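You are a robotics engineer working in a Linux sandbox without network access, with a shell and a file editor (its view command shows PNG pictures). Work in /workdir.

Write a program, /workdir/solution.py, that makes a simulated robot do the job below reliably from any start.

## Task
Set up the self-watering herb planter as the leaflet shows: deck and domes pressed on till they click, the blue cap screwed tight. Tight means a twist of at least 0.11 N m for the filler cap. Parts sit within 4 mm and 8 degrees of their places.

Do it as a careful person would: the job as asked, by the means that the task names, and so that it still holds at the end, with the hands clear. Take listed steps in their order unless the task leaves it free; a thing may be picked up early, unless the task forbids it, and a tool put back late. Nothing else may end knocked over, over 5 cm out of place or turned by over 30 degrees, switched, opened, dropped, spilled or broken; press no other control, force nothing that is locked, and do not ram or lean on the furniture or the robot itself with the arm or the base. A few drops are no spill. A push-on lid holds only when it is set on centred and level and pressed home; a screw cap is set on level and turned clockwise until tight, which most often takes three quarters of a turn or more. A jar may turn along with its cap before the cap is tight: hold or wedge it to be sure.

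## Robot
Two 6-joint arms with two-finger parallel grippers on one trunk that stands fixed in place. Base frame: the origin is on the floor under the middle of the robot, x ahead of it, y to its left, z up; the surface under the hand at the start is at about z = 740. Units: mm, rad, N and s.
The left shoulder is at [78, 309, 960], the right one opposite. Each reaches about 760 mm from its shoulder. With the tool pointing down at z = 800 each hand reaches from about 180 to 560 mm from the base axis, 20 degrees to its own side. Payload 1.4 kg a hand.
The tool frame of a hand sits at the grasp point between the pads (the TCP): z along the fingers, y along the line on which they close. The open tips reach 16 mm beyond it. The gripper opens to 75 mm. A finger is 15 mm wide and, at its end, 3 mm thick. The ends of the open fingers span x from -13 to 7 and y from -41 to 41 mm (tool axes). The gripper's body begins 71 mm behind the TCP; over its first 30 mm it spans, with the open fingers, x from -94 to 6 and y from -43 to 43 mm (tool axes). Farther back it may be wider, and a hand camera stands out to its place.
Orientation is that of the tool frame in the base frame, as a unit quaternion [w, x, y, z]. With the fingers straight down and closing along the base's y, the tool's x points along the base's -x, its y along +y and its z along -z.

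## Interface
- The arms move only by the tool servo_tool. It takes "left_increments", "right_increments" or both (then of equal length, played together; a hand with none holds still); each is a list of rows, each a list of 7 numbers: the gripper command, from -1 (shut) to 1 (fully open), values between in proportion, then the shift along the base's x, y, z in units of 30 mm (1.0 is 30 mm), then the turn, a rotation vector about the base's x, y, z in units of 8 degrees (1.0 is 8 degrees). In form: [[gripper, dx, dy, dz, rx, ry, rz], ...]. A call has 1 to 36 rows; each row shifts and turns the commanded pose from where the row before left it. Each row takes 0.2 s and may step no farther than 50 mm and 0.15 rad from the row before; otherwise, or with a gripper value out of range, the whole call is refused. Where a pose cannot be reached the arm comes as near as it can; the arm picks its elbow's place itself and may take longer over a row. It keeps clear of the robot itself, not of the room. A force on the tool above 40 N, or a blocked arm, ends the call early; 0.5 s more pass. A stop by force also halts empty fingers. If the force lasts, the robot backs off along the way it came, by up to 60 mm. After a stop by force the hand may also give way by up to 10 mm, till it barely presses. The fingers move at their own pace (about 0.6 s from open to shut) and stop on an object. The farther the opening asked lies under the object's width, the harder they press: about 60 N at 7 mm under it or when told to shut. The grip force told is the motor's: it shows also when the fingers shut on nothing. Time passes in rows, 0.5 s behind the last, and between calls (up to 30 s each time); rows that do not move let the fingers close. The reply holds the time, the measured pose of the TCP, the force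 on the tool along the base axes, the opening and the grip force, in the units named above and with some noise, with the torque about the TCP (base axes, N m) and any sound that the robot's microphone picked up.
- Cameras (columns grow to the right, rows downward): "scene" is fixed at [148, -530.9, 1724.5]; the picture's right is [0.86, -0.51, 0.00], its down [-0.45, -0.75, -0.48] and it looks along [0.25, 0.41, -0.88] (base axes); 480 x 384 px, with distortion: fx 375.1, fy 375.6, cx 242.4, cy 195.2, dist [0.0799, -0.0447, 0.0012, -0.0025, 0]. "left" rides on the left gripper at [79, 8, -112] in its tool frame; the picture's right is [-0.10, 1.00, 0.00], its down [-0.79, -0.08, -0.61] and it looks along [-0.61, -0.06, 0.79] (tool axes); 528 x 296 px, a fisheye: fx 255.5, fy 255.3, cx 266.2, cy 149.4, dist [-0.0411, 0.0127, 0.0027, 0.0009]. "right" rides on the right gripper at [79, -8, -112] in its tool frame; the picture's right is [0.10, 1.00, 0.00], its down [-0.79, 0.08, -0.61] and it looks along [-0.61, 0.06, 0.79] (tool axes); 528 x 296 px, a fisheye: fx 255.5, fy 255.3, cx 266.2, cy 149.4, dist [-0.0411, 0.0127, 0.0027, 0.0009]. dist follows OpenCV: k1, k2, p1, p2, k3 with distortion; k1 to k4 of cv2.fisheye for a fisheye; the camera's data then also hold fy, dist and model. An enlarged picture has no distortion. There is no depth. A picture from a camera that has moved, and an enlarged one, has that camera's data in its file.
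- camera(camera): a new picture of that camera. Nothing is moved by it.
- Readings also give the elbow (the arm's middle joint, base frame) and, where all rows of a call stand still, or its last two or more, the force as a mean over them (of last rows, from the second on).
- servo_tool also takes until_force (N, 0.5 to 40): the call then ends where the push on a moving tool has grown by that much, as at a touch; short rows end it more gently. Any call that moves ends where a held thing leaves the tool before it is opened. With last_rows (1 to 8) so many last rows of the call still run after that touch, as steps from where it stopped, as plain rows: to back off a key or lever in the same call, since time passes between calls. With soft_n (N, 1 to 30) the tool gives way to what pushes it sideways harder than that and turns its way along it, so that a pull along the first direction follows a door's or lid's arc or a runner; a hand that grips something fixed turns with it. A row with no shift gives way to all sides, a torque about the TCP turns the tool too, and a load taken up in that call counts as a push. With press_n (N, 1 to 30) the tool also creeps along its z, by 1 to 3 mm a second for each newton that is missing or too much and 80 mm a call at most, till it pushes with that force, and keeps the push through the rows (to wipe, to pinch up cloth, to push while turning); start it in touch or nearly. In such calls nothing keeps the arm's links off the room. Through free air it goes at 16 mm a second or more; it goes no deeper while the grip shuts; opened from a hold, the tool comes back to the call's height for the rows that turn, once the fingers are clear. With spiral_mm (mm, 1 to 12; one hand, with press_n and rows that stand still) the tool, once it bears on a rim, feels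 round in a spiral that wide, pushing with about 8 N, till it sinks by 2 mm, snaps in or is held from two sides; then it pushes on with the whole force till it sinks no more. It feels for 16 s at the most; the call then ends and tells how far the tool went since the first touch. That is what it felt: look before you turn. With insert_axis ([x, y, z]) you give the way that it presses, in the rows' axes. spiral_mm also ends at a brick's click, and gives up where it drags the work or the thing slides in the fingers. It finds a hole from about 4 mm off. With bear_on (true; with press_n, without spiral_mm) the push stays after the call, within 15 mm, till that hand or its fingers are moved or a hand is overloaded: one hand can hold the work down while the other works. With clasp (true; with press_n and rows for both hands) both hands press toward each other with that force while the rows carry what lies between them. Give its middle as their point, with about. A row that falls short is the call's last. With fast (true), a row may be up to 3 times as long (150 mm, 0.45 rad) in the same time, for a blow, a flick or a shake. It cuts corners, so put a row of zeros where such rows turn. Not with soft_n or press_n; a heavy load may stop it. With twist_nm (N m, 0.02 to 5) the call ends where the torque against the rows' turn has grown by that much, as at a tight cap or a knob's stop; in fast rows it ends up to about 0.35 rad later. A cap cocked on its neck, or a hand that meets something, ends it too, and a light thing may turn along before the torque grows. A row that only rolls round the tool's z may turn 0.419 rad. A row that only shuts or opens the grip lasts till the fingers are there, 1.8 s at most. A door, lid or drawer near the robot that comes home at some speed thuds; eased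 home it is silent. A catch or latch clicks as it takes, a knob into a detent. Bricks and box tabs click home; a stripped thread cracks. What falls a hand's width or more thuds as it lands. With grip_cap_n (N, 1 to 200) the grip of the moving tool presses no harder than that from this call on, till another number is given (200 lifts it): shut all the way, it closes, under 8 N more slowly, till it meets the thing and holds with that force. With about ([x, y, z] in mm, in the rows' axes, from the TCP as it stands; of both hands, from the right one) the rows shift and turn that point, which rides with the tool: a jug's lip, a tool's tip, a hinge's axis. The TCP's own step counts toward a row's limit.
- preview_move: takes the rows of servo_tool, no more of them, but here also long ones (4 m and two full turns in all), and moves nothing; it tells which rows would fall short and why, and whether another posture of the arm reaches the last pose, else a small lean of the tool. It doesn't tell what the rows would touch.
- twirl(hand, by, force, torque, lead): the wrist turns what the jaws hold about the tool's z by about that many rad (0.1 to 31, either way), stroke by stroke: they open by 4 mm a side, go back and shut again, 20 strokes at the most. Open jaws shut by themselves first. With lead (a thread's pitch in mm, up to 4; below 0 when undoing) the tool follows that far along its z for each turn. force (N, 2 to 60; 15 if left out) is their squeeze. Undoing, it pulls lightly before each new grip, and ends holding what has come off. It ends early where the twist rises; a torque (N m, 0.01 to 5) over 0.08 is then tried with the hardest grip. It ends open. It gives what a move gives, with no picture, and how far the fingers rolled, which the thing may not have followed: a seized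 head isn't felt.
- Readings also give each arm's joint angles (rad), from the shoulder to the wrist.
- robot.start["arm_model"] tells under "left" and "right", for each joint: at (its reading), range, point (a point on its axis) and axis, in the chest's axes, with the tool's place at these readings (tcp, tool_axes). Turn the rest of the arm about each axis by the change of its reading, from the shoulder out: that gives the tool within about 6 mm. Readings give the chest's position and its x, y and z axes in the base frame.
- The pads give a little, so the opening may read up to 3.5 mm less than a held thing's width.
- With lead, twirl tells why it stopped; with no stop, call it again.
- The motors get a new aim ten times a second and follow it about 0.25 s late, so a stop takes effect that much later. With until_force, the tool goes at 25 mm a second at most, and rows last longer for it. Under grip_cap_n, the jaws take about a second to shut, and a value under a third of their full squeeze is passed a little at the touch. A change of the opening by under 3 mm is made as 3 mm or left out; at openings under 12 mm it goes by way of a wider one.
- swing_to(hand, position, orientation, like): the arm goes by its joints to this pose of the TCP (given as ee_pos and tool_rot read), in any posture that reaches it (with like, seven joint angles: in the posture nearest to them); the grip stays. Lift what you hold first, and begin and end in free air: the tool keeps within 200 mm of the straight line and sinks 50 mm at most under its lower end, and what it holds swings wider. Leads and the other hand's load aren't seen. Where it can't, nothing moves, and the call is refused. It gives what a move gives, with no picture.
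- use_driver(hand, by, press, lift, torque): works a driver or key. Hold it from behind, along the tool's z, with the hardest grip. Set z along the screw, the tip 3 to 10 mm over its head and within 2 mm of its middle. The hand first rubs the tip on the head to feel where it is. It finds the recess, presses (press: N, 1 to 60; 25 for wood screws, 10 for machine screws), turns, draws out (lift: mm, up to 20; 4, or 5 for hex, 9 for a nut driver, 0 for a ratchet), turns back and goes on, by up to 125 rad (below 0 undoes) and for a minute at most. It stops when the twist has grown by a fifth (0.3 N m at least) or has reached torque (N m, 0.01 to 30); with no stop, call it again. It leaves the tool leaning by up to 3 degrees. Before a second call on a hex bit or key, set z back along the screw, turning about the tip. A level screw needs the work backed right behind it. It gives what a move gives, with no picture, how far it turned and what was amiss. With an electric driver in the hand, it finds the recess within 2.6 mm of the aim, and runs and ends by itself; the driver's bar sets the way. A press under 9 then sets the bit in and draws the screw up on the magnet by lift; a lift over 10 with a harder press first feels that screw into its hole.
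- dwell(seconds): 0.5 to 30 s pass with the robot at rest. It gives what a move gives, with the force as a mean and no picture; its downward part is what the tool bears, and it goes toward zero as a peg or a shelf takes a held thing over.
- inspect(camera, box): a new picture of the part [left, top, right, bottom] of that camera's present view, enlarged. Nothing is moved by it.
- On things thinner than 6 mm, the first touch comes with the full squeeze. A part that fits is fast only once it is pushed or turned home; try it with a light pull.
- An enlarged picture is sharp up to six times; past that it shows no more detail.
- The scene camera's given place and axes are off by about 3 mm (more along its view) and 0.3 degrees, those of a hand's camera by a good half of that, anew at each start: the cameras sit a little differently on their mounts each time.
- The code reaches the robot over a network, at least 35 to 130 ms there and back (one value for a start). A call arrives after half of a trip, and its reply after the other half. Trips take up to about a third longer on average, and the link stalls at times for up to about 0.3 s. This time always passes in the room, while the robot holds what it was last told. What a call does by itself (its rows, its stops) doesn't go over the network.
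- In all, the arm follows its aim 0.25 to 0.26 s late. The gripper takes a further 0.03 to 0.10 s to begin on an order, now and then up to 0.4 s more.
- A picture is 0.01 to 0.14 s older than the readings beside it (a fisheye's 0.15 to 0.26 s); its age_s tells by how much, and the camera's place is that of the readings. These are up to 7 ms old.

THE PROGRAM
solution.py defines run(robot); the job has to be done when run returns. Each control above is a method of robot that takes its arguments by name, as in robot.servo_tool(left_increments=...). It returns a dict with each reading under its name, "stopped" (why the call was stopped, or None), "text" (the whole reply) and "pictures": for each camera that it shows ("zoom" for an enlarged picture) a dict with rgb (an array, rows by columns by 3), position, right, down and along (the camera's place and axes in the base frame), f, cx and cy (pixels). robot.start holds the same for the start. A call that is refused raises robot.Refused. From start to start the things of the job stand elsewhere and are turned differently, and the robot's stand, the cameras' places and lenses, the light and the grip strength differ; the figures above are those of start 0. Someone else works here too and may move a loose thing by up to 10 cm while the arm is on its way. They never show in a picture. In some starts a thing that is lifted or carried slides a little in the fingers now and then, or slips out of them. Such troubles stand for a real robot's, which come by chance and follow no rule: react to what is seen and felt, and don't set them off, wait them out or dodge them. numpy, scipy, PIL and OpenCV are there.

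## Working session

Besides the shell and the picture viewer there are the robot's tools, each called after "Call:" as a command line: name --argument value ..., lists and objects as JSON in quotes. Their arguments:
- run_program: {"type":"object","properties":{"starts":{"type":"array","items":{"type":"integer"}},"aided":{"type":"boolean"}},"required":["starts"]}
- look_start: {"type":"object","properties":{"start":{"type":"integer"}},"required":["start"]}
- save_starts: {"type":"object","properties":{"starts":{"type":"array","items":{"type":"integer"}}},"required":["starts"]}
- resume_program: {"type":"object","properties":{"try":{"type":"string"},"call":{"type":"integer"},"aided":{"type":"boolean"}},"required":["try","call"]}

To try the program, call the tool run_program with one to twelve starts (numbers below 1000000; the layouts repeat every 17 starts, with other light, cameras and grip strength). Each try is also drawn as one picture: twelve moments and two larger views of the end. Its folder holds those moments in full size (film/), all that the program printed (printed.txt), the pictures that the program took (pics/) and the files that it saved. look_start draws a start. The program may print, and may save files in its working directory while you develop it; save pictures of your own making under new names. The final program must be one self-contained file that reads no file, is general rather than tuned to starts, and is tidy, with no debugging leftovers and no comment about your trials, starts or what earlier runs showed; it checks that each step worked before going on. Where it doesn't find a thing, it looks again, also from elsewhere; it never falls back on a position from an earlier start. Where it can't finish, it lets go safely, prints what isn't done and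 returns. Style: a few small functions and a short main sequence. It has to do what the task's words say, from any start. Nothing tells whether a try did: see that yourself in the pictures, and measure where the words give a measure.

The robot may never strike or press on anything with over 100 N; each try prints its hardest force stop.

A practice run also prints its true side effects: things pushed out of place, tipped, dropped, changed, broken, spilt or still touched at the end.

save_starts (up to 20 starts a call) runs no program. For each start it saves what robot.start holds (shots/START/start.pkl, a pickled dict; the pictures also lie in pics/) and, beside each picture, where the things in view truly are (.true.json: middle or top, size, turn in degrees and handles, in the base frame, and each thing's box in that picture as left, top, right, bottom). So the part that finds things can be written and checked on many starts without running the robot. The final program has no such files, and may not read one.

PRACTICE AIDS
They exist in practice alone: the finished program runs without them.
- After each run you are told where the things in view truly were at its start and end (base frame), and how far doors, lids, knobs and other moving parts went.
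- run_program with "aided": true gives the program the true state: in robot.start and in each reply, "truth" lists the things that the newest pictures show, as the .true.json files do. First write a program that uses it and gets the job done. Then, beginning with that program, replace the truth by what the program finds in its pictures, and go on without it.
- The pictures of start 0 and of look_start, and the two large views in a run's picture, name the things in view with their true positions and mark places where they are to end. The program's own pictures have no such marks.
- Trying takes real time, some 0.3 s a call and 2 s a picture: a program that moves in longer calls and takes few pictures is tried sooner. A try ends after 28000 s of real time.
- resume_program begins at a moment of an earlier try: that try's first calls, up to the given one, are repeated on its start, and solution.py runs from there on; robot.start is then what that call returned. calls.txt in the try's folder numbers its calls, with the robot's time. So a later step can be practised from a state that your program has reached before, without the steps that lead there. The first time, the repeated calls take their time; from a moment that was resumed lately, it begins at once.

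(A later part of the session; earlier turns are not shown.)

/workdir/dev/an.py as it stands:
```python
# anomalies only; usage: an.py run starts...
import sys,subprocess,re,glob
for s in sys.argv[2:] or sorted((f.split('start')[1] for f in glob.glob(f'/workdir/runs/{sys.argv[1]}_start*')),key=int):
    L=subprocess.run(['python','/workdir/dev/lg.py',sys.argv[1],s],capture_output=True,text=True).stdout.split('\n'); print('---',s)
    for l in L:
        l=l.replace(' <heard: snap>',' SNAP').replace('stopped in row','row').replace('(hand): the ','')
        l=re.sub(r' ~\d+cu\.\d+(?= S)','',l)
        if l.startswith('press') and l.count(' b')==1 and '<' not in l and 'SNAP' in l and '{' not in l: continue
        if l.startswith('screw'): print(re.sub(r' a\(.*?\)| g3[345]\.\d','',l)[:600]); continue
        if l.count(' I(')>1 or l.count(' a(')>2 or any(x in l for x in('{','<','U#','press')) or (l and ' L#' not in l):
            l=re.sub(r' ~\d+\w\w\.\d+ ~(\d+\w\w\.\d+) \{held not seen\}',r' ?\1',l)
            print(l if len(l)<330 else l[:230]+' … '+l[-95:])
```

Call:
run_program --starts '[101,118,135,102,103,107,109,110,111,122,123,138]'

```text
start 101: the program ran to its end; ended at 1540 s after 900 calls; force stops 0; side effects: none; picture: runs/025_start101/film.png
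truly, at the start (base frame, mm): planter trough middle [540.0, -21.0, 772.0], turned -90.0 degrees; clay wick middle [572.0, -196.0, 760.0], turned -21.0 degrees; plant cup middle [502.0, 244.0, 761.0], turned -104.0 degrees; peat pellet middle [574.0, 203.0, 763.0], turned 111.0 degrees; basil marker middle [528.0, -398.0, 770.0], turned -94.0 degrees; clay wick middle [423.0, -398.0, 760.0], turned -120.0 degrees; plant cup middle [330.0, 520.0, 761.0], turned 3.0 degrees; peat pellet middle [303.0, 231.0, 763.0], turned -68.0 degrees; thyme marker middle [538.0, -258.0, 770.0], turned -94.0 degrees; clay wick middle [627.0, -310.0, 760.0], turned 4.0 degrees; plant cup middle [307.0, 439.0, 761.0], turned 43.0 degrees; peat pellet middle [759.0, 357.0, 763.0], turned 8.0 degrees; mint marker middle [533.0, -328.0, 770.0], turned -94.0 degrees; level float middle [462.0, -264.0, 781.0], turned -73.0 degrees; planter deck middle [361.0, -15.0, 757.0], turned -91.0 degrees; seed dome middle [418.0, 374.0, 762.0], turned -108.0 degrees
truly, at the end (base frame, mm): planter trough middle [539.0, -22.0, 772.0], turned -90.0 degrees; plant cup middle [548.0, 78.0, 804.0], turned -118.0 degrees; peat pellet middle [548.0, 79.0, 810.0], turned 101.0 degrees; basil marker middle [496.0, 79.0, 832.0], turned -88.0 degrees; plant cup middle [547.0, -62.0, 804.0], turned -118.0 degrees; peat pellet middle [548.0, -62.0, 810.0], turned -129.0 degrees; thyme marker middle [495.0, 9.0, 832.0], turned -90.0 degrees; plant cup middle [548.0, 8.0, 804.0], turned -37.0 degrees; peat pellet middle [547.0, 9.0, 810.0], turned -40.0 degrees; mint marker middle [495.0, -61.0, 832.0], turned -90.0 degrees; level float middle [511.0, -132.0, 787.0], turned -54.0 degrees; planter deck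 middle [539.0, -22.0, 815.0], turned -90.0 degrees; seed dome middle [547.0, -62.0, 836.0], turned -149.0 degrees; seed dome middle [548.0, 78.0, 836.0], turned -163.0 degrees; seed dome middle [548.0, 8.0, 836.0], turned 174.0 degrees; filler cap middle [561.0, -132.0, 819.0], turned -99.0 degrees

start 118: the program ran to its end; ended at 1639 s after 940 calls; force stops 0; side effects: none; picture: runs/025_start118/film.png
truly, at the start (base frame, mm): planter trough middle [540.0, -21.0, 772.0], turned -90.0 degrees; clay wick middle [572.0, -196.0, 760.0], turned -21.0 degrees; plant cup middle [502.0, 244.0, 761.0], turned -104.0 degrees; peat pellet middle [574.0, 203.0, 763.0], turned 111.0 degrees; basil marker middle [528.0, -398.0, 770.0], turned -94.0 degrees; clay wick middle [423.0, -398.0, 760.0], turned -120.0 degrees; plant cup middle [330.0, 519.0, 761.0], turned 3.0 degrees; peat pellet middle [303.0, 231.0, 763.0], turned -68.0 degrees; thyme marker middle [538.0, -258.0, 770.0], turned -94.0 degrees; clay wick middle [627.0, -310.0, 760.0], turned 4.0 degrees; plant cup middle [308.0, 439.0, 761.0], turned 43.0 degrees; peat pellet middle [759.0, 356.0, 763.0], turned 8.0 degrees; mint marker middle [533.0, -328.0, 770.0], turned -94.0 degrees; level float middle [462.0, -264.0, 781.0], turned -73.0 degrees; planter deck middle [361.0, -15.0, 757.0], turned -91.0 degrees; seed dome middle [418.0, 374.0, 762.0], turned -108.0 degrees
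truly, at the end (base frame, mm): planter trough middle [539.0, -22.0, 772.0], turned -90.0 degrees; plant cup middle [548.0, 78.0, 804.0], turned -128.0 degrees; peat pellet middle [549.0, 79.0, 810.0], turned 97.0 degrees; basil marker middle [496.0, 78.0, 832.0], turned -91.0 degrees; plant cup middle [547.0, -62.0, 804.0], turned -111.0 degrees; peat pellet middle [547.0, -61.0, 810.0], turned -122.0 degrees; thyme marker middle [495.0, 9.0, 832.0], turned -91.0 degrees; plant cup middle [547.0, 8.0, 804.0], turned -59.0 degrees; peat pellet middle [546.0, 8.0, 810.0], turned -52.0 degrees; mint marker middle [495.0, -62.0, 832.0], turned -90.0 degrees; level float middle [509.0, -132.0, 787.0], turned -56.0 degrees; planter deck middle [539.0, -22.0, 815.0], turned -90.0 degrees; seed dome middle [547.0, -62.0, 836.0], turned -162.0 degrees; seed dome middle [548.0, 78.0, 836.0], turned -163.0 degrees; seed dome middle [547.0, 8.0, 836.0], turned -170.0 degrees; filler cap middle [560.0, -132.0, 819.0], turned -110.0 degrees

start 135: the program ran to its end; ended at 1545 s after 896 calls; force stops 0; side effects: none; picture: runs/025_start135/film.png
truly, at the start (base frame, mm): planter trough middle [540.0, -21.0, 772.0], turned -90.0 degrees; clay wick middle [572.0, -196.0, 760.0], turned -21.0 degrees; plant cup middle [502.0, 244.0, 761.0], turned -104.0 degrees; peat pellet middle [574.0, 203.0, 763.0], turned 111.0 degrees; basil marker middle [528.0, -398.0, 770.0], turned -94.0 degrees; clay wick middle [423.0, -398.0, 760.0], turned -120.0 degrees; plant cup middle [330.0, 520.0, 761.0], turned 3.0 degrees; peat pellet middle [303.0, 231.0, 763.0], turned -68.0 degrees; thyme marker middle [538.0, -258.0, 770.0], turned -94.0 degrees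; clay wick middle [627.0, -310.0, 760.0], turned 4.0 degrees; plant cup middle [307.0, 439.0, 761.0], turned 43.0 degrees; peat pellet middle [759.0, 357.0, 763.0], turned 8.0 degrees; mint marker middle [533.0, -328.0, 770.0], turned -94.0 degrees; level float middle [462.0, -264.0, 781.0], turned -73.0 degrees; planter deck middle [361.0, -15.0, 757.0], turned -91.0 degrees; seed dome middle [418.0, 374.0, 762.0], turned -108.0 degrees
truly, at the end (base frame, mm): planter trough middle [539.0, -22.0, 772.0], turned -90.0 degrees; plant cup middle [548.0, 78.0, 804.0], turned -118.0 degrees; peat pellet middle [548.0, 77.0, 810.0], turned 106.0 degrees; basil marker middle [496.0, 79.0, 832.0], turned -89.0 degrees; plant cup middle [548.0, -62.0, 804.0], turned -98.0 degrees; peat pellet middle [548.0, -62.0, 810.0], turned -108.0 degrees; thyme marker middle [496.0, 9.0, 832.0], turned -90.0 degrees; plant cup middle [548.0, 8.0, 804.0], turned -56.0 degrees; peat pellet middle [547.0, 9.0, 810.0], turned -49.0 degrees; mint marker middle [496.0, -61.0, 832.0], turned -89.0 degrees; level float middle [511.0, -132.0, 787.0], turned -54.0 degrees; planter deck middle [539.0, -22.0, 815.0], turned -90.0 degrees; seed dome middle [548.0, -62.0, 836.0], turned -150.0 degrees; seed dome middle [548.0, 78.0, 836.0], turned -162.0 degrees; seed dome middle [548.0, 8.0, 836.0], turned 175.0 degrees; filler cap middle [561.0, -132.0, 819.0], turned -110.0 degrees

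start 102: the program ran to its end; ended at 1395 s after 832 calls; force stops 0; side effects: none; picture: runs/025_start102/film.png
truly, at the start (base frame, mm): planter trough middle [543.0, 39.0, 772.0], turned -106.0 degrees; clay wick middle [308.0, -324.0, 760.0], turned 63.0 degrees; plant cup middle [409.0, 415.0, 761.0], turned 84.0 degrees; peat pellet middle [530.0, 359.0, 763.0], turned 117.0 degrees; basil marker middle [543.0, -365.0, 770.0], turned -90.0 degrees; clay wick middle [472.0, -254.0, 760.0], turned -119.0 degrees; plant cup middle [357.0, 317.0, 761.0], turned -156.0 degrees; peat pellet middle [639.0, 270.0, 763.0], turned -61.0 degrees; thyme marker middle [544.0, -225.0, 770.0], turned -90.0 degrees; clay wick middle [662.0, -257.0, 760.0], turned -66.0 degrees; plant cup middle [477.0, 551.0, 761.0], turned 159.0 degrees; peat pellet middle [549.0, 273.0, 763.0], turned -149.0 degrees; mint marker middle [543.0, -295.0, 770.0], turned -90.0 degrees; level float middle [593.0, -240.0, 781.0], turned -116.0 degrees; planter deck middle [348.0, 63.0, 757.0], turned -92.0 degrees; seed dome middle [394.0, 535.0, 762.0], turned 18.0 degrees
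truly, at the end (base frame, mm): planter trough middle [542.0, 39.0, 772.0], turned -106.0 degrees; plant cup middle [559.0, 65.0, 804.0], turned 37.0 degrees; peat pellet middle [539.0, -1.0, 810.0], turned 74.0 degrees; basil marker middle [528.0, 147.0, 832.0], turned -106.0 degrees; plant cup middle [578.0, 132.0, 804.0], turned 178.0 degrees; peat pellet middle [558.0, 65.0, 810.0], turned -98.0 degrees; thyme marker middle [508.0, 80.0, 832.0], turned -108.0 degrees; plant cup middle [539.0, -1.0, 804.0], turned 102.0 degrees; peat pellet middle [579.0, 132.0, 810.0], turned -176.0 degrees; mint marker middle [489.0, 12.0, 832.0], turned -106.0 degrees; level float middle [484.0, -59.0, 787.0], turned -103.0 degrees; planter deck middle [542.0, 39.0, 815.0], turned -106.0 degrees; seed dome middle [539.0, -1.0, 836.0], turned -30.0 degrees; seed dome middle [578.0, 132.0, 836.0], turned 56.0 degrees; seed dome middle [559.0, 65.0, 836.0], turned 60.0 degrees; filler cap middle [532.0, -73.0, 819.0], turned -155.0 degrees

start 103: the program ran to its end; ended at 1516 s after 887 calls; force stops 0; side effects: none; picture: runs/025_start103/film.png
truly, at the start (base frame, mm): planter trough middle [530.0, 33.0, 772.0], turned -93.0 degrees; clay wick middle [516.0, -196.0, 760.0], turned -121.0 degrees; plant cup middle [619.0, 278.0, 761.0], turned 77.0 degrees; peat pellet middle [341.0, 355.0, 763.0], turned -180.0 degrees; basil marker middle [580.0, -336.0, 770.0], turned -89.0 degrees; clay wick middle [439.0, -386.0, 760.0], turned 3.0 degrees; plant cup middle [421.0, 418.0, 761.0], turned 26.0 degrees; peat pellet middle [573.0, 365.0, 763.0], turned -106.0 degrees; thyme marker middle [577.0, -196.0, 770.0], turned -89.0 degrees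; clay wick middle [766.0, -260.0, 760.0], turned 152.0 degrees; plant cup middle [395.0, 496.0, 761.0], turned -178.0 degrees; peat pellet middle [305.0, 407.0, 763.0], turned 85.0 degrees; mint marker middle [579.0, -266.0, 770.0], turned -89.0 degrees; level float middle [521.0, -238.0, 781.0], turned -77.0 degrees; planter deck middle [358.0, 45.0, 757.0], turned -93.0 degrees; seed dome middle [448.0, 312.0, 762.0], turned 58.0 degrees
truly, at the end (base frame, mm): planter trough middle [531.0, 32.0, 772.0], turned -93.0 degrees; plant cup middle [544.0, 132.0, 804.0], turned 52.0 degrees; peat pellet middle [541.0, 62.0, 810.0], turned 111.0 degrees; basil marker middle [492.0, 134.0, 832.0], turned -93.0 degrees; plant cup middle [541.0, 62.0, 804.0], turned -24.0 degrees; peat pellet middle [544.0, 132.0, 810.0], turned -152.0 degrees; thyme marker middle [489.0, 65.0, 832.0], turned -93.0 degrees; plant cup middle [537.0, -8.0, 804.0], turned 118.0 degrees; peat pellet middle [537.0, -7.0, 810.0], turned -17.0 degrees; mint marker middle [485.0, -5.0, 832.0], turned -93.0 degrees; level float middle [496.0, -76.0, 787.0], turned -60.0 degrees; planter deck middle [531.0, 32.0, 815.0], turned -93.0 degrees; seed dome middle [544.0, 132.0, 836.0], turned 36.0 degrees; seed dome middle [541.0, 62.0, 836.0], turned 59.0 degrees; seed dome middle [537.0, -8.0, 836.0], turned 104.0 degrees; filler cap middle [547.0, -79.0, 819.0], turned -80.0 degrees

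start 107: the program ran to its end; ended at 1552 s after 864 calls; force stops 0; side effects: none; picture: runs/025_start107/film.png
truly, at the start (base frame, mm): planter trough middle [572.0, -6.0, 772.0], turned -98.0 degrees; clay wick middle [689.0, -443.0, 760.0], turned 131.0 degrees; plant cup middle [308.0, 403.0, 761.0], turned -70.0 degrees; peat pellet middle [617.0, 429.0, 763.0], turned 0.0 degrees; basil marker middle [575.0, -353.0, 770.0], turned -94.0 degrees; clay wick middle [417.0, -219.0, 760.0], turned -70.0 degrees; plant cup middle [534.0, 469.0, 761.0], turned -40.0 degrees; peat pellet middle [352.0, 245.0, 763.0], turned 31.0 degrees; thyme marker middle [585.0, -214.0, 770.0], turned -94.0 degrees; clay wick middle [452.0, -3.0, 760.0], turned 157.0 degrees; plant cup middle [458.0, 198.0, 761.0], turned 162.0 degrees; peat pellet middle [468.0, 293.0, 763.0], turned 133.0 degrees; mint marker middle [580.0, -284.0, 770.0], turned -94.0 degrees; level float middle [454.0, -145.0, 781.0], turned -70.0 degrees; planter deck middle [347.0, -21.0, 757.0], turned -96.0 degrees; seed dome middle [549.0, 223.0, 762.0], turned -2.0 degrees
truly, at the end (base frame, mm): planter trough middle [571.0, -6.0, 772.0], turned -98.0 degrees; plant cup middle [573.0, -47.0, 804.0], turned -147.0 degrees; peat pellet middle [573.0, -47.0, 810.0], turned -51.0 degrees; basil marker middle [541.0, 99.0, 832.0], turned -98.0 degrees; plant cup middle [583.0, 23.0, 804.0], turned -88.0 degrees; peat pellet middle [583.0, 23.0, 810.0], turned 9.0 degrees; thyme marker middle [531.0, 30.0, 832.0], turned -98.0 degrees; plant cup middle [593.0, 92.0, 804.0], turned 147.0 degrees; peat pellet middle [592.0, 93.0, 810.0], turned 103.0 degrees; mint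 marker middle [522.0, -39.0, 832.0], turned -97.0 degrees; level float middle [527.0, -110.0, 787.0], turned -69.0 degrees; planter deck middle [571.0, -6.0, 815.0], turned -98.0 degrees; seed dome middle [593.0, 92.0, 836.0], turned 0.0 degrees; seed dome middle [573.0, -47.0, 836.0], turned -14.0 degrees; seed dome middle [583.0, 23.0, 836.0], turned -13.0 degrees; filler cap middle [578.0, -118.0, 819.0], turned -45.0 degrees

start 109: the program ran to its end; ended at 1293 s after 782 calls; force stops 0; side effects: none; picture: runs/025_start109/film.png
truly, at the start (base frame, mm): planter trough middle [548.0, 6.0, 772.0], turned -105.0 degrees; clay wick middle [275.0, -91.0, 760.0], turned -168.0 degrees; plant cup middle [398.0, 209.0, 761.0], turned 60.0 degrees; peat pellet middle [472.0, 409.0, 763.0], turned 150.0 degrees; basil marker middle [686.0, -375.0, 770.0], turned -84.0 degrees; clay wick middle [402.0, -381.0, 760.0], turned 2.0 degrees; plant cup middle [323.0, 380.0, 761.0], turned -4.0 degrees; peat pellet middle [352.0, 309.0, 763.0], turned -173.0 degrees; thyme marker middle [670.0, -236.0, 770.0], turned -84.0 degrees; clay wick middle [539.0, -442.0, 760.0], turned -158.0 degrees; plant cup middle [431.0, 477.0, 761.0], turned -10.0 degrees; peat pellet middle [357.0, 502.0, 763.0], turned 75.0 degrees; mint marker middle [678.0, -306.0, 770.0], turned -84.0 degrees; level float middle [499.0, -188.0, 781.0], turned -101.0 degrees; planter deck middle [361.0, -31.0, 757.0], turned -89.0 degrees; seed dome middle [547.0, 231.0, 762.0], turned 106.0 degrees
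truly, at the end (base frame, mm): planter trough middle [547.0, 5.0, 772.0], turned -106.0 degrees; plant cup middle [582.0, 99.0, 804.0], turned 50.0 degrees; peat pellet middle [545.0, -35.0, 810.0], turned 104.0 degrees; basil marker middle [532.0, 113.0, 832.0], turned -106.0 degrees; plant cup middle [564.0, 32.0, 804.0], turned -72.0 degrees; peat pellet middle [582.0, 99.0, 810.0], turned 165.0 degrees; thyme marker middle [513.0, 46.0, 832.0], turned -106.0 degrees; plant cup middle [545.0, -35.0, 804.0], turned -66.0 degrees; peat pellet middle [564.0, 32.0, 810.0], turned 17.0 degrees; mint marker middle [494.0, -21.0, 832.0], turned -104.0 degrees; level float middle [490.0, -92.0, 787.0], turned -87.0 degrees; planter deck middle [547.0, 5.0, 815.0], turned -106.0 degrees; seed dome middle [582.0, 99.0, 836.0], turned 110.0 degrees; seed dome middle [564.0, 32.0, 836.0], turned 175.0 degrees; seed dome middle [545.0, -35.0, 836.0], turned -29.0 degrees; filler cap middle [539.0, -106.0, 819.0], turned 149.0 degrees

start 110: the program ran to its end; ended at 1498 s after 898 calls; force stops 0; side effects: none; picture: runs/025_start110/film.png
truly, at the start (base frame, mm): planter trough middle [536.0, -45.0, 772.0], turned -83.0 degrees; clay wick middle [425.0, -203.0, 760.0], turned -99.0 degrees; plant cup middle [588.0, 170.0, 761.0], turned -87.0 degrees; peat pellet middle [344.0, 220.0, 763.0], turned 163.0 degrees; basil marker middle [525.0, -464.0, 770.0], turned -91.0 degrees; clay wick middle [421.0, -429.0, 760.0], turned -3.0 degrees; plant cup middle [452.0, 330.0, 761.0], turned 113.0 degrees; peat pellet middle [373.0, 318.0, 763.0], turned 177.0 degrees; thyme marker middle [529.0, -324.0, 770.0], turned -91.0 degrees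; clay wick middle [713.0, -375.0, 760.0], turned 84.0 degrees; plant cup middle [369.0, 385.0, 761.0], turned 29.0 degrees; peat pellet middle [431.0, 225.0, 763.0], turned -2.0 degrees; mint marker middle [527.0, -394.0, 770.0], turned -91.0 degrees; level float middle [505.0, -256.0, 781.0], turned -90.0 degrees; planter deck middle [344.0, -21.0, 757.0], turned -86.0 degrees; seed dome middle [657.0, 445.0, 762.0], turned -129.0 degrees
truly, at the end (base frame, mm): planter trough middle [535.0, -45.0, 772.0], turned -83.0 degrees; plant cup middle [532.0, 54.0, 804.0], turned -92.0 degrees; peat pellet middle [540.0, -15.0, 810.0], turned 160.0 degrees; basil marker middle [481.0, 49.0, 832.0], turned -85.0 degrees; plant cup middle [540.0, -15.0, 804.0], turned 80.0 degrees; peat pellet middle [548.0, -85.0, 810.0], turned 101.0 degrees; thyme marker middle [488.0, -20.0, 832.0], turned -84.0 degrees; plant cup middle [548.0, -85.0, 804.0], turned 31.0 degrees; peat pellet middle [533.0, 54.0, 810.0], turned -19.0 degrees; mint marker middle [496.0, -90.0, 832.0], turned -83.0 degrees; level float middle [519.0, -158.0, 787.0], turned -84.0 degrees; planter deck middle [535.0, -45.0, 815.0], turned -84.0 degrees; seed dome middle [548.0, -85.0, 836.0], turned 168.0 degrees; seed dome middle [532.0, 54.0, 836.0], turned 98.0 degrees; seed dome middle [540.0, -15.0, 836.0], turned -36.0 degrees; filler cap middle [569.0, -152.0, 819.0], turned -166.0 degrees

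start 111: the program ran to its end; ended at 1407 s after 846 calls; force stops 0; side effects: none; picture: runs/025_start111/film.png
truly, at the start (base frame, mm): planter trough middle [524.0, -48.0, 772.0], turned -90.0 degrees; clay wick middle [300.0, -345.0, 760.0], turned 75.0 degrees; plant cup middle [409.0, 297.0, 761.0], turned 127.0 degrees; peat pellet middle [656.0, 376.0, 763.0], turned 75.0 degrees; basil marker middle [524.0, -463.0, 770.0], turned -97.0 degrees; clay wick middle [536.0, -253.0, 760.0], turned -73.0 degrees; plant cup middle [741.0, 155.0, 761.0], turned 103.0 degrees; peat pellet middle [639.0, 111.0, 763.0], turned 31.0 degrees; thyme marker middle [541.0, -324.0, 770.0], turned -97.0 degrees; clay wick middle [380.0, -417.0, 760.0], turned -42.0 degrees; plant cup middle [567.0, 181.0, 761.0], turned 21.0 degrees; peat pellet middle [495.0, 150.0, 763.0], turned 116.0 degrees; mint marker middle [532.0, -393.0, 770.0], turned -97.0 degrees; level float middle [418.0, -195.0, 781.0], turned -74.0 degrees; planter deck middle [353.0, 1.0, 757.0], turned -76.0 degrees; seed dome middle [728.0, 238.0, 762.0], turned 117.0 degrees
truly, at the end (base frame, mm): planter trough middle [523.0, -49.0, 772.0], turned -90.0 degrees; plant cup middle [531.0, -88.0, 804.0], turned 49.0 degrees; peat pellet middle [531.0, -88.0, 810.0], turned 26.0 degrees; basil marker middle [480.0, 52.0, 832.0], turned -91.0 degrees; plant cup middle [532.0, -19.0, 804.0], turned 63.0 degrees; peat pellet middle [531.0, -20.0, 810.0], turned 11.0 degrees; thyme marker middle [480.0, -18.0, 832.0], turned -91.0 degrees; mint marker middle [479.0, -88.0, 832.0], turned -90.0 degrees; level float middle [494.0, -158.0, 787.0], turned -76.0 degrees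; planter deck middle [523.0, -49.0, 815.0], turned -91.0 degrees; seed dome middle [532.0, -19.0, 836.0], turned 86.0 degrees; seed dome middle [531.0, -88.0, 836.0], turned -119.0 degrees; seed dome middle [533.0, 51.0, 836.0], turned -37.0 degrees; filler cap middle [544.0, -159.0, 819.0], turned -9.0 degrees; wick holder middle [369.0, -318.0, 748.0], turned -90.0 degrees; marker holder middle [531.0, -393.0, 750.0], turned -97.0 degrees

start 122: the program ran to its end; ended at 1468 s after 836 calls; force stops 0; side effects: none; picture: runs/025_start122/film.png
truly, at the start (base frame, mm): planter trough middle [521.0, 26.0, 772.0], turned 86.0 degrees; clay wick middle [422.0, -161.0, 760.0], turned -103.0 degrees; plant cup middle [657.0, 268.0, 761.0], turned -19.0 degrees; peat pellet middle [348.0, 468.0, 763.0], turned -45.0 degrees; basil marker middle [574.0, -352.0, 770.0], turned -82.0 degrees; clay wick middle [511.0, -152.0, 760.0], turned -88.0 degrees; plant cup middle [417.0, 258.0, 761.0], turned -152.0 degrees; peat pellet middle [732.0, 499.0, 763.0], turned -38.0 degrees; thyme marker middle [555.0, -213.0, 770.0], turned -82.0 degrees; clay wick middle [269.0, -199.0, 760.0], turned 131.0 degrees; plant cup middle [626.0, 385.0, 761.0], turned 91.0 degrees; peat pellet middle [281.0, 333.0, 763.0], turned 122.0 degrees; mint marker middle [564.0, -282.0, 770.0], turned -82.0 degrees; level float middle [431.0, -234.0, 781.0], turned -100.0 degrees; planter deck middle [362.0, 52.0, 757.0], turned -89.0 degrees; seed dome middle [528.0, 291.0, 762.0], turned -165.0 degrees
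truly, at the end (base frame, mm): planter trough middle [521.0, 26.0, 772.0], turned 86.0 degrees; plant cup middle [512.0, -4.0, 804.0], turned -54.0 degrees; peat pellet middle [507.0, -73.0, 810.0], turned -121.0 degrees; basil marker middle [559.0, -76.0, 832.0], turned -94.0 degrees; plant cup middle [507.0, -73.0, 804.0], turned 174.0 degrees; peat pellet middle [511.0, -5.0, 810.0], turned -76.0 degrees; thyme marker middle [564.0, -6.0, 832.0], turned -94.0 degrees; plant cup middle [517.0, 66.0, 804.0], turned 67.0 degrees; peat pellet middle [517.0, 66.0, 810.0], turned 47.0 degrees; mint marker middle [568.0, 64.0, 832.0], turned -94.0 degrees; level float middle [556.0, 134.0, 787.0], turned -44.0 degrees; planter deck middle [521.0, 26.0, 815.0], turned 86.0 degrees; seed dome middle [517.0, 66.0, 836.0], turned 171.0 degrees; seed dome middle [507.0, -73.0, 836.0], turned -168.0 degrees; seed dome middle [512.0, -4.0, 836.0], turned 78.0 degrees; filler cap middle [507.0, 137.0, 819.0], turned 137.0 degrees

start 123: the program ran to its end; ended at 1392 s after 796 calls; force stops 0; side effects: none; picture: runs/025_start123/film.png
truly, at the start (base frame, mm): planter trough middle [520.0, 35.0, 772.0], turned 85.0 degrees; clay wick middle [233.0, -174.0, 760.0], turned 105.0 degrees; plant cup middle [259.0, 268.0, 761.0], turned -159.0 degrees; peat pellet middle [284.0, 514.0, 763.0], turned -24.0 degrees; basil marker middle [502.0, -310.0, 770.0], turned -92.0 degrees; clay wick middle [538.0, -371.0, 760.0], turned -28.0 degrees; plant cup middle [384.0, 332.0, 761.0], turned -36.0 degrees; peat pellet middle [606.0, 362.0, 763.0], turned -62.0 degrees; thyme marker middle [506.0, -170.0, 770.0], turned -92.0 degrees; clay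 wick middle [364.0, -134.0, 760.0], turned -118.0 degrees; plant cup middle [269.0, 410.0, 761.0], turned -159.0 degrees; peat pellet middle [690.0, 430.0, 763.0], turned -151.0 degrees; mint marker middle [504.0, -240.0, 770.0], turned -92.0 degrees; level float middle [397.0, -193.0, 781.0], turned -59.0 degrees; planter deck middle [285.0, 42.0, 757.0], turned -90.0 degrees; seed dome middle [527.0, 282.0, 762.0], turned 13.0 degrees
truly, at the end (base frame, mm): planter trough middle [520.0, 36.0, 772.0], turned 85.0 degrees; plant cup middle [504.0, -63.0, 804.0], turned 144.0 degrees; peat pellet middle [516.0, 76.0, 810.0], turned -108.0 degrees; basil marker middle [556.0, -67.0, 832.0], turned -95.0 degrees; plant cup middle [510.0, 6.0, 804.0], turned -90.0 degrees; peat pellet middle [510.0, 6.0, 810.0], turned -112.0 degrees; thyme marker middle [562.0, 3.0, 832.0], turned -94.0 degrees; plant cup middle [516.0, 76.0, 804.0], turned 117.0 degrees; peat pellet middle [504.0, -64.0, 810.0], turned 147.0 degrees; mint marker middle [567.0, 72.0, 832.0], turned -95.0 degrees; level float middle [557.0, 143.0, 787.0], turned -25.0 degrees; planter deck middle [520.0, 36.0, 815.0], turned 85.0 degrees; seed dome middle [510.0, 6.0, 836.0], turned -22.0 degrees; seed dome middle [504.0, -63.0, 836.0], turned -57.0 degrees; seed dome middle [516.0, 76.0, 836.0], turned 102.0 degrees; filler cap middle [507.0, 147.0, 819.0], turned -26.0 degrees

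start 138: the program ran to its end; ended at 1465 s after 831 calls; force stops 0; side effects: none; picture: runs/025_start138/film.png
truly, at the start (base frame, mm): planter trough middle [548.0, 124.0, 772.0], turned 87.0 degrees; clay wick middle [479.0, -257.0, 760.0], turned 121.0 degrees; plant cup middle [484.0, 482.0, 761.0], turned -152.0 degrees; peat pellet middle [527.0, 385.0, 763.0], turned -93.0 degrees; basil marker middle [567.0, -225.0, 770.0], turned -84.0 degrees; clay wick middle [544.0, -325.0, 760.0], turned 133.0 degrees; plant cup middle [572.0, 662.0, 761.0], turned 76.0 degrees; peat pellet middle [617.0, 328.0, 763.0], turned 151.0 degrees; thyme marker middle [552.0, -86.0, 770.0], turned -84.0 degrees; clay wick middle [288.0, -262.0, 760.0], turned 15.0 degrees; plant cup middle [382.0, 662.0, 761.0], turned 104.0 degrees; peat pellet middle [636.0, 563.0, 763.0], turned -49.0 degrees; mint marker middle [559.0, -155.0, 770.0], turned -84.0 degrees; level float middle [457.0, -74.0, 781.0], turned -70.0 degrees; planter deck middle [352.0, 128.0, 757.0], turned -94.0 degrees; seed dome middle [304.0, 515.0, 762.0], turned -33.0 degrees
truly, at the end (base frame, mm): planter trough middle [548.0, 124.0, 772.0], turned 87.0 degrees; plant cup middle [535.0, 24.0, 804.0], turned 158.0 degrees; peat pellet middle [539.0, 95.0, 810.0], turned -143.0 degrees; basil marker middle [587.0, 22.0, 832.0], turned -93.0 degrees; plant cup middle [539.0, 94.0, 804.0], turned -8.0 degrees; peat pellet middle [535.0, 23.0, 810.0], turned 135.0 degrees; thyme marker middle [591.0, 91.0, 832.0], turned -92.0 degrees; plant cup middle [542.0, 163.0, 804.0], turned 31.0 degrees; peat pellet middle [542.0, 164.0, 810.0], turned -92.0 degrees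; mint marker middle [595.0, 161.0, 832.0], turned -93.0 degrees; level float middle [582.0, 233.0, 787.0], turned -42.0 degrees; planter deck middle [548.0, 124.0, 815.0], turned 87.0 degrees; seed dome middle [542.0, 163.0, 836.0], turned -96.0 degrees; seed dome middle [539.0, 94.0, 836.0], turned 91.0 degrees; seed dome middle [535.0, 24.0, 836.0], turned -177.0 degrees; filler cap middle [532.0, 235.0, 819.0], turned 3.0 degrees
```

```bash
cd /workdir && python dev/an.py 025 | cut -c1-330; cat runs/025_*/printed.txt | head
```

```text
--- 101
thyme@552,-268,748 R28 w36 >515,1,810 c1.6 a(2,-4,1) g35.1 h#182(-1,1,2,-1,1,0) O(1,-2,18,1) I(1,2,12,1) R(1,5,13,1) S(1,6,14,1) O(0,-1,17,0) I(0,0,8,1) D(-1,1,-1,1) S(0,1,0,1) L#192(1,1,1,1)
screw@579,-142,819 R41 59/0.09/6.5 60/0.06/6.4 60/0.07/6.1 60/0.01/5.3 59/0.1/5.1 59/0.11/4.5 60/0.1/4.0 60/0.05/3.5 60/0.1/3.2 60/0.02/2.6 59/0.12/1.9 59/0.17/1.8 59/0.25/0.8 59/0.27/0.7 59/0.28/0.9 59/0.27/0.8 59/0.26/0.6 59/0.26/0.6
--- 102
screw@535,-77,818 R35 80/0.03/7.4 80/0.07/7.2 80/0.11/6.2 80/0.04/5.6 80/0.05/5.0 80/0.03/4.2 80/0.04/3.5 80/0.08/2.9 79/0.25/2.2 79/0.08/1.6 78/0.3/1.2 79/0.15/1.4 78/0.29/1.6 78/0.27/1.6
--- 103
wick@780,-252,740 R61 w10 >342,44,752 c8.46 a(0,4,1) g8.4 {way -4.1} h#18(0,0,1,0,0,0) D(1,0,-1,0) L#20(1,1,0,0)
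wick@340,46,753 L28 w10 >545,70,748 c1.64 a(3,1,-2) g9.0 h#25(-1,1,-2,0,0,0) O(-1,-2,19,1) I(6,0,14,2) R(7,1,14,1) O(0,-1,16,0) I(0,-1,12,0) R(-1,-2,6,1) D(-2,-3,0,1) L#31(0,1,0,0)
float@532,-236,740 R20 w6 >503,-70,747 c1.19 a(9,-2,0) a(-3,2,-3) a(2,-2,0) g5.0 h#48(-3,0,-1,0,-1,0) O(0,-2,26,1) I(6,1,20,1) R(0,1,12,0) D(-1,1,-3,0) L#52(0,1,-1,0)
cup@624,288,740 L28 w40 >549,137,785 c1.81 a(5,6,0) a(4,0,-1) g38.4 h#68(-2,1,0,0,0,0) O(1,2,31,0) I(4,1,27,0) R(2,1,24,1) O(2,-1,35,1) I(0,1,24,1) D(0,0,-1,1) L#74(1,1,1,0)
pellet@576,372,740 L28 w32 >548,136,800 c1.96 a(3,6,0) a(1,-5,-1) a(1,3,-1) g30.8 h#100(-1,1,-1,1,0,0) O(1,1,33,1) I(2,-2,19,0) D(0,-1,-3,0) L#104(1,0,-2,0)
thyme@584,-188,748 R41 w36 >493,70,811 c1.92 a(2,1,2) g35.0 h#191(-1,-1,3,2,1,0) O(4,-3,19,1) I(2,4,12,3) R(1,4,12,1) S(0,6,13,1) O(2,0,19,1) I(-1,1,12,0) R(-6,1,2,0) D(-7,2,-2,1) S(-7,4,0,1) O(-1,0,17,0) I(2,3,12,0) R(2,1,6,0) D(2,0,-2,0) S(2,1,0,0) L#205(0,1,1,0)
screw@552,-73,819 R41 80/0.08/7.4 80/0.06/7.0 80/0.04/6.3 80/0.07/5.7 80/0.1/4.9 80/0.06/4.2 80/0.04/3.6 79/0.09/2.9 79/0.17/2.2 79/0.06/1.7 79/0.21/1.5 78/0.3/2.5 79/0.07/1.7
--- 107
deck@367,16,740 L28 w20.8 >570,-15,798 c1.51 a(5,1,0) a(4,0,1) g20.7 h#45(-2,0,1,0,-1,0) O(-5,-1,22,2) N(7,-4,22,2) I(8,-6,7,2) R(5,-2,2,2) S(8,0,1,2) O(-4,0,5,2) I(-4,0,4,2) R(-1,-1,1,1) S(0,1,1,0) L#52(0,0,0,0)
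screw@571,-125,818 R35 79/0.12/7.7 80/0.0/6.9 80/0.08/6.4 80/-0.01/5.7 80/0.02/5.0 80/0.06/4.0 80/0.01/3.7 80/0.03/4.3 79/0.19/2.6 80/0.06/1.7 79/0.14/1.6 80/0.07/1.6 79/0.14/2.7 <row 27 held thing the too> 79/inf/1.6
--- 109
screw@542,-112,818 R35 80/0.07/6.7 80/0.09/6.3 80/0.06/5.6 79/0.09/4.8 80/-0.02/4.6 80/0.11/3.3 80/0.08/3.1 80/0.06/2.6 79/0.19/2.2 78/0.31/0.7 78/0.35/0.5 78/0.35/0.7 78/0.32/1.5
--- 110
cup@388,116,740 R28 w40 >558,-82,784 c1.77 ~83cu.03 a(1,1,0) g0.0
cup@391,112,740 R28 w40 >558,-82,784 c1.82 ~84cu.00 {find cup [391.2 111.7 740.3]} ~85cu.00 {found cup [319.1 107.7 739.8] 0.68}
screw@577,-153,819 R35 60/0.08/6.8 60/0.1/6.3 60/0.1/5.7 60/0.08/5.4 60/0.04/4.8 60/0.02/4.2 60/0.09/3.9 60/0.08/3.5 60/0.08/2.8 60/0.06/2.4 60/0.05/2.1 59/0.14/1.4 <row 10 torque grew by the> 24/inf/1.0 59/0.32/0.3 59/0.18/-0.6 59/0.32/0.1 59/0.31/-0.1 59/0.27/-0.3 59/0.26/-0.1
--- 111
cup@568,180,740 L28 w40 >530,48,784 c1.76 a(0,-2,-1) g38.4 h#55(0,1,-1,0,0,0) O(0,2,32,0) I(2,1,24,0) D(2,0,21,0) O(0,-2,32,0) I(-1,1,24,1) D(0,0,-1,1) L#61(1,1,1,0)
cup@744,148,740 L57 w40 >388,-92,740 c4.59 a(1,2,0) g38.9 ~65cu.49 ~65cu.53 ~65cu.51 ?65cu.54 h#65(-1,-1,0,1,0,-1) D(4,0,0,1) U#66(0,0,0,0) {find cup [388. -92. 740.]} ~68cu.25 ~69cu.32 ~70cu.36 {found cup [393.5 -97.  740.3] 0.81}
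dome@728,232,740 L47 w48 >532,-23,815 c2.83 a(-2,0,0) g46.7 h#127(8,1,-1,0,0,0)
screw@544,-162,818 R28 79/0.17/6.7 80/0.09/6.1 80/0.02/5.6 80/0.07/5.0 80/0.07/4.5 80/0.02/4.0 80/0.06/3.6 80/0.05/1.9 79/0.27/2.5 79/0.15/1.8 79/0.12/1.4 79/0.16/1.6 80/0.1/1.5
--- 118
wick@436,-408,740 R28 w10 >568,-70,747 c1.68 a(4,0,-3) a(3,-4,0) g8.8 h#30(0,0,0,0,0,0) O(-1,-6,16,0) I(4,0,15,2) R(7,3,15,1) O(0,0,21,0) I(0,1,14,1) R(-1,1,3,0) D(-2,0,0,0) L#36(0,0,1,1)
dome@608,464,740 L41 w48 >569,-3,814 c2.4 a(-4,-1,0) g47.2 <row 8 held thing the tool> {DROPPED [640.5 265.7 822.6]} {find dome [568.7  -3.3 814.4]} ~157do.34 {found dome [658.4 336.9 745.4] 1.12}
mint@548,-336,748 R20 w36 >514,-70,810 c1.37 a(3,-2,3) a(1,0,3) a(4,-2,0) g35.0 h#201(-2,1,0,-1,2,1) O(2,2,20,1) I(0,2,8,2) D(-1,2,0,2) S(1,1,1,2) L#207(1,1,1,1)
screw@580,-144,819 R28 60/0.09/6.5 59/0.11/6.3 60/0.06/5.8 60/0.04/5.4 60/0.08/4.7 59/0.11/4.4 60/0.06/3.9 60/0.08/3.6 59/0.09/2.9 60/0.03/2.5 59/0.09/2.0 59/0.21/1.2 59/0.26/0.7 59/0.31/0.3 58/0.38/0.3 58/0.35/0.1 59/0.23/0.2 58/0.35/0.2 58/0.4/0.3
--- 122
float@284,-144,740 L28 w6 >557,128,748 c1.35 a(2,-5,1) a(6,3,1) a(0,-2,-1) g5.1 h#38(1,0,-1,0,0,0) O(0,-3,26,0) I(4,0,14,1) D(2,-1,-5,1) L#42(0,0,-1,0)
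deck@362,47,740 L-15 w8 >362,47,740 c4.05 a(2,-2,2) g7.7 {way -12.1} h#51(-1,0,2,0,0,0) D(-2,2,2,1) L#52(-3,3,1,1)
pellet@352,468,740 L35 w32 >505,-81,799 c2.31 a(4,4,-1) a(5,0,-2) a(1,0,0) g30.4 h#105(0,0,0,1,-1,0) O(-1,1,32,1) I(1,1,16,1) D(-2,0,-5,0) L#109(2,0,-2,0)
screw@508,133,817 L20 99/0.13/7.1 100/0.05/6.4 100/0.01/5.8 100/0.08/4.9 100/0.04/3.9 100/-0.0/3.4 99/0.14/2.6 99/0.27/1.9 99/0.16/1.3 98/0.27/0.3 99/0.2/1.5 99/0.25/1.5
--- 123
wick@544,-376,740 R35 w10 >519,73,747 c2.29 a(1,6,-2) a(1,-2,0) g8.8 h#23(-2,0,0,0,-1,0) O(2,-1,17,0) I(5,3,14,2) R(3,1,13,1) O(0,2,22,0) I(0,0,8,1) D(0,0,-1,1) L#29(1,1,0,0)
float@400,-196,740 L35 w6 >561,140,748 c1.75 a(-2,-8,0) a(-1,6,-1) a(4,-4,-1) g4.9 h#36(-2,1,-2,0,0,0) O(-1,-5,27,0) I(3,0,17,1) D(1,-1,-3,1) L#40(2,1,-1,0)
deck@288,40,740 L0 w8 >343,80,740 c4.41 a(1,-1,1) g7.8 {way -1.5} h#44(0,1,1,0,1,0) D(-1,0,0,0) L#45(-3,0,1,0)
deck@343,80,740 L10 w70 >526,32,799 c3.31 a(1,-2,16) a(1,-2,16) a(1,-2,16)
dome@532,280,740 L28 w48 >515,4,814 c1.63 a(0,4,0) g47.1 ~119do.38 ~119do.37 ?119do.38 h#120(0,-1,0,1,0,-1) O(2,4,27,0) N(1,2,16,0) I(6,2,12,1) R(1,0,3,0) D(1,-1,0,0) S(2,0,1,0) L#128(2,0,1,0)
screw@512,144,818 L20 99/0.1/7.3 100/0.06/6.5 100/0.05/5.4 100/0.09/4.7 100/0.09/4.0 100/0.08/3.3 99/0.12/2.4 99/0.2/1.5 99/0.25/1.5 99/0.22/1.6 99/0.23/1.4
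--- 135
screw@582,-144,821 R28 60/0.02/8.4 60/0.09/5.5 60/0.01/5.5 60/0.08/5.3 60/-0.0/4.5 60/0.08/4.2 60/0.07/3.7 60/-0.02/3.3 60/0.06/2.7 59/0.13/2.2 60/0.07/1.8 59/0.14/0.7 59/0.25/0.4 58/0.35/0.1 59/0.21/0.1 58/0.33/0.2 59/0.2/0.1 58/0.34/0.2
--- 138
basil@568,-220,748 R47 w36 >584,26,812 c2.86 a(1,0,0) g35.0 h#194(1,1,-1,0,2,0) O(0,0,19,1) I(-1,-1,13,1) R(1,5,13,1) S(2,6,13,1) O(1,-1,19,0) I(-1,1,12,1) R(-2,-1,4,0) D(-2,0,-2,0) S(-1,1,0,0) L#204(2,0,0,0)
screw@528,241,817 L20 100/0.06/7.6 100/0.06/6.4 100/0.08/5.5 100/0.1/4.4 100/0.07/3.8 100/0.08/2.9 99/0.12/2.3 99/0.17/1.7 99/0.23/0.7 99/0.2/1.3 <row 32 held thing the too> 98/inf/1.2
```

```bash
cd /workdir && python dev/an.py 021 | grep -e screw -e --- | sed -E 's/^(screw\S+ \S+).*(( \S+){7})$/\1 \2/' | cut -c1-200; grep -A200 '== screw' runs/025_start111/log.txt | grep -v '~' | tail -32 | cut -c1-200; ls dev runs | tr '\n' ' ' | cut -c1-1500
```

```text
--- 83
screw@520,-186,818 R20  80/0.1/0.5 80/0.1/0.1 78/0.3/-0.7 79/0.26/-1.4 78/0.3/-1.5 78/0.3/-1.4 79/0.24/-1.5
--- 84
screw@582,-141,818 R35  59/0.27/1.5 59/0.25/1.0 58/0.31/0.8 59/0.31/0.6 59/0.2/0.6 59/0.2/0.7 59/0.24/0.9
--- 85
screw@535,-79,818 R35  79/0.1/2.5 79/0.13/1.9 79/0.05/0.9 79/0.24/0.1 79/0.28/0.5 79/0.3/0.3 79/0.29/0.2
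--- 86
screw@553,-74,818 R41  80/0.01/3.6 80/0.08/2.9 79/0.16/2.1 79/0.26/1.9 79/0.21/1.7 78/0.27/1.5 79/0.2/1.6
--- 87
--- 88
screw@502,130,818 L28  28 held thing the too> 93/inf/1.9 100/0.1/2.0
--- 89
screw@509,144,817 L20  100/0.04/4.3 99/0.11/3.2 100/0.06/2.4 99/0.23/1.5 99/0.27/1.5 99/0.2/1.4 99/0.25/1.4
--- 90
screw@573,-126,819 R35  80/0.03/3.0 79/0.2/2.1 79/0.16/1.5 80/0.05/1.6 80/0.13/0.0 79/0.12/1.8 80/0.07/1.6
--- 92
screw@542,-110,818 R35  80/0.06/3.3 80/0.08/2.4 79/0.17/1.9 79/0.25/0.8 79/0.17/0.7 79/0.3/0.7 78/0.31/1.6
--- 93
screw@579,-152,819 R35  59/0.27/1.5 59/0.31/0.8 59/0.3/0.5 58/0.36/0.3 58/0.37/0.1 58/0.33/0.6 59/0.26/0.4
--- 94
screw@545,-163,819 R35  79/0.09/2.9 79/0.19/2.2 79/0.28/1.9 78/0.29/1.3 79/0.24/1.5 78/0.34/1.5 78/0.32/1.3
--- 95
screw@538,-74,816 R28  80/0.03/3.4 80/0.08/2.8 79/0.23/2.2 79/0.25/1.6 78/0.31/1.6 79/0.22/1.5 78/0.36/1.5
  grip 33.4 11.4 [2.8 0.5 1.2]
  stroke 80 0.02 5.58 0.83 -90.35 0.04
  at 0 [ 0.6  0.7 -0.2]
  grip 34.3 13.1 [1.1 0.7 0.6]
  stroke 80 0.07 5.02 0.67 -90.19 0.05
  at 0 [0.7 0.4 0.2]
  grip 34.3 12.6 [1.1 0.5 0.1]
  stroke 80 0.07 4.52 0.83 -90.37 0.02
  at 0 [ 0.9 -0.8  0.4]
  grip 33.6 12.9 [1.4 0.6 1.2]
  stroke 80 0.02 4.03 0.86 -90.37 0.05
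  at 0 [1.  1.  0.3]
  grip 34.3 13.4 [0.4 0.3 0.5]
  stroke 80 0.06 3.65 0.88 -90.41 0.03
  at 0 [2.  1.  1.9]
  grip 34.0 12.5 [1.3 0.1 2.9]
  stroke 80 0.05 1.86 0.83 -90.52 0.05
  at 0 [0.9 1.5 1.2]
  grip 33.6 12.7 [0.1 0.5 1.7]
  stroke 79 0.27 2.46 0.71 -90.57 0.16
  at 0 [ 1.  -0.3 -0.7]
  grip 34.5 14.3 [ 1.1  0.2 -0.6]
  stroke 79 0.15 1.8 1.17 -90.53 0.08
  at 0 [1.2 0.3 0.2]
  grip 34.0 13.8 [ 0.8 -0.5  0.8]
  stroke 79 0.12 1.43 1.5 -90.68 0.01
  at 0 [-0.1 -1.  -0.4]
  grip 34.0 13.7 [ 0.1  0.7 -0.1]
  stroke 79 0.16 1.61 1.48 -90.49 0.07
  at 0 [ 1.   0.8 -0.5]
  grip 34.0 14.1 [-0.1 -0.6 -0.1]
  stroke 80 0.1 1.46 1.42 -90.62 0.03
dev: an.py cal calall.py dbg.py final_024.py fo.py geo.py kin0.py lg.py lint.py off.py p10.py p11.py p12.py p13.py p14.py p8.py p9.py pbase.py sh.py sh2.py sh3.py sim.py st.py tr.py trace.py x0.py x1.py x10.py x11.py x12.py x2.py x3.py x4.py x5.py x6.py x7.py x8.py x9.py  runs: 002_start1 003_start1 004_start0 004_start10 004_start11 004_start13 004_start16 004_start17 004_start18 004_start2 004_start3 004_start4 004_start5 004_start7 005_start1 006_start1 007_start1 007_start2 007_start22 008_start1 008_start20 008_start39 009_start0 009_start1 010_start1 010_start18 011_start0 011_start10 011_start19 011_start22 011_start26 011_start28 011_start3 011_start32 011_start7 012_start0 013_start0 013_start11 013_start3 014_start0 015_start0 015_start11 015_start3 015_start5 016_start34 016_start35 016_start36 016_start37 016_start38 016_start40 016_start42 016_start43 016_start44 016_start46 016_start48 016_start49 017_start51 017_start52 017_start53 017_start54 017_start55 017_start56 017_start57 017_start58 017_start59 017_start60 017_start61 017_start62 018_start63 018_start64 018_start65 018_start66 018_start67 018_start68 018_start71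 018_start72 018_start74 018_start77 018_start78 018_start79 020_start68 021_start83 021_start84 021_start85 021_start86 021_start87 021_start88 021_start89 021_start90 021_start92 021_start93 021_start94 021_start95 022_start88 023_start88 024_start100 024_start101 024_start104 024_start105 024_start106 024_start108 024_start112 024_start121 024
```

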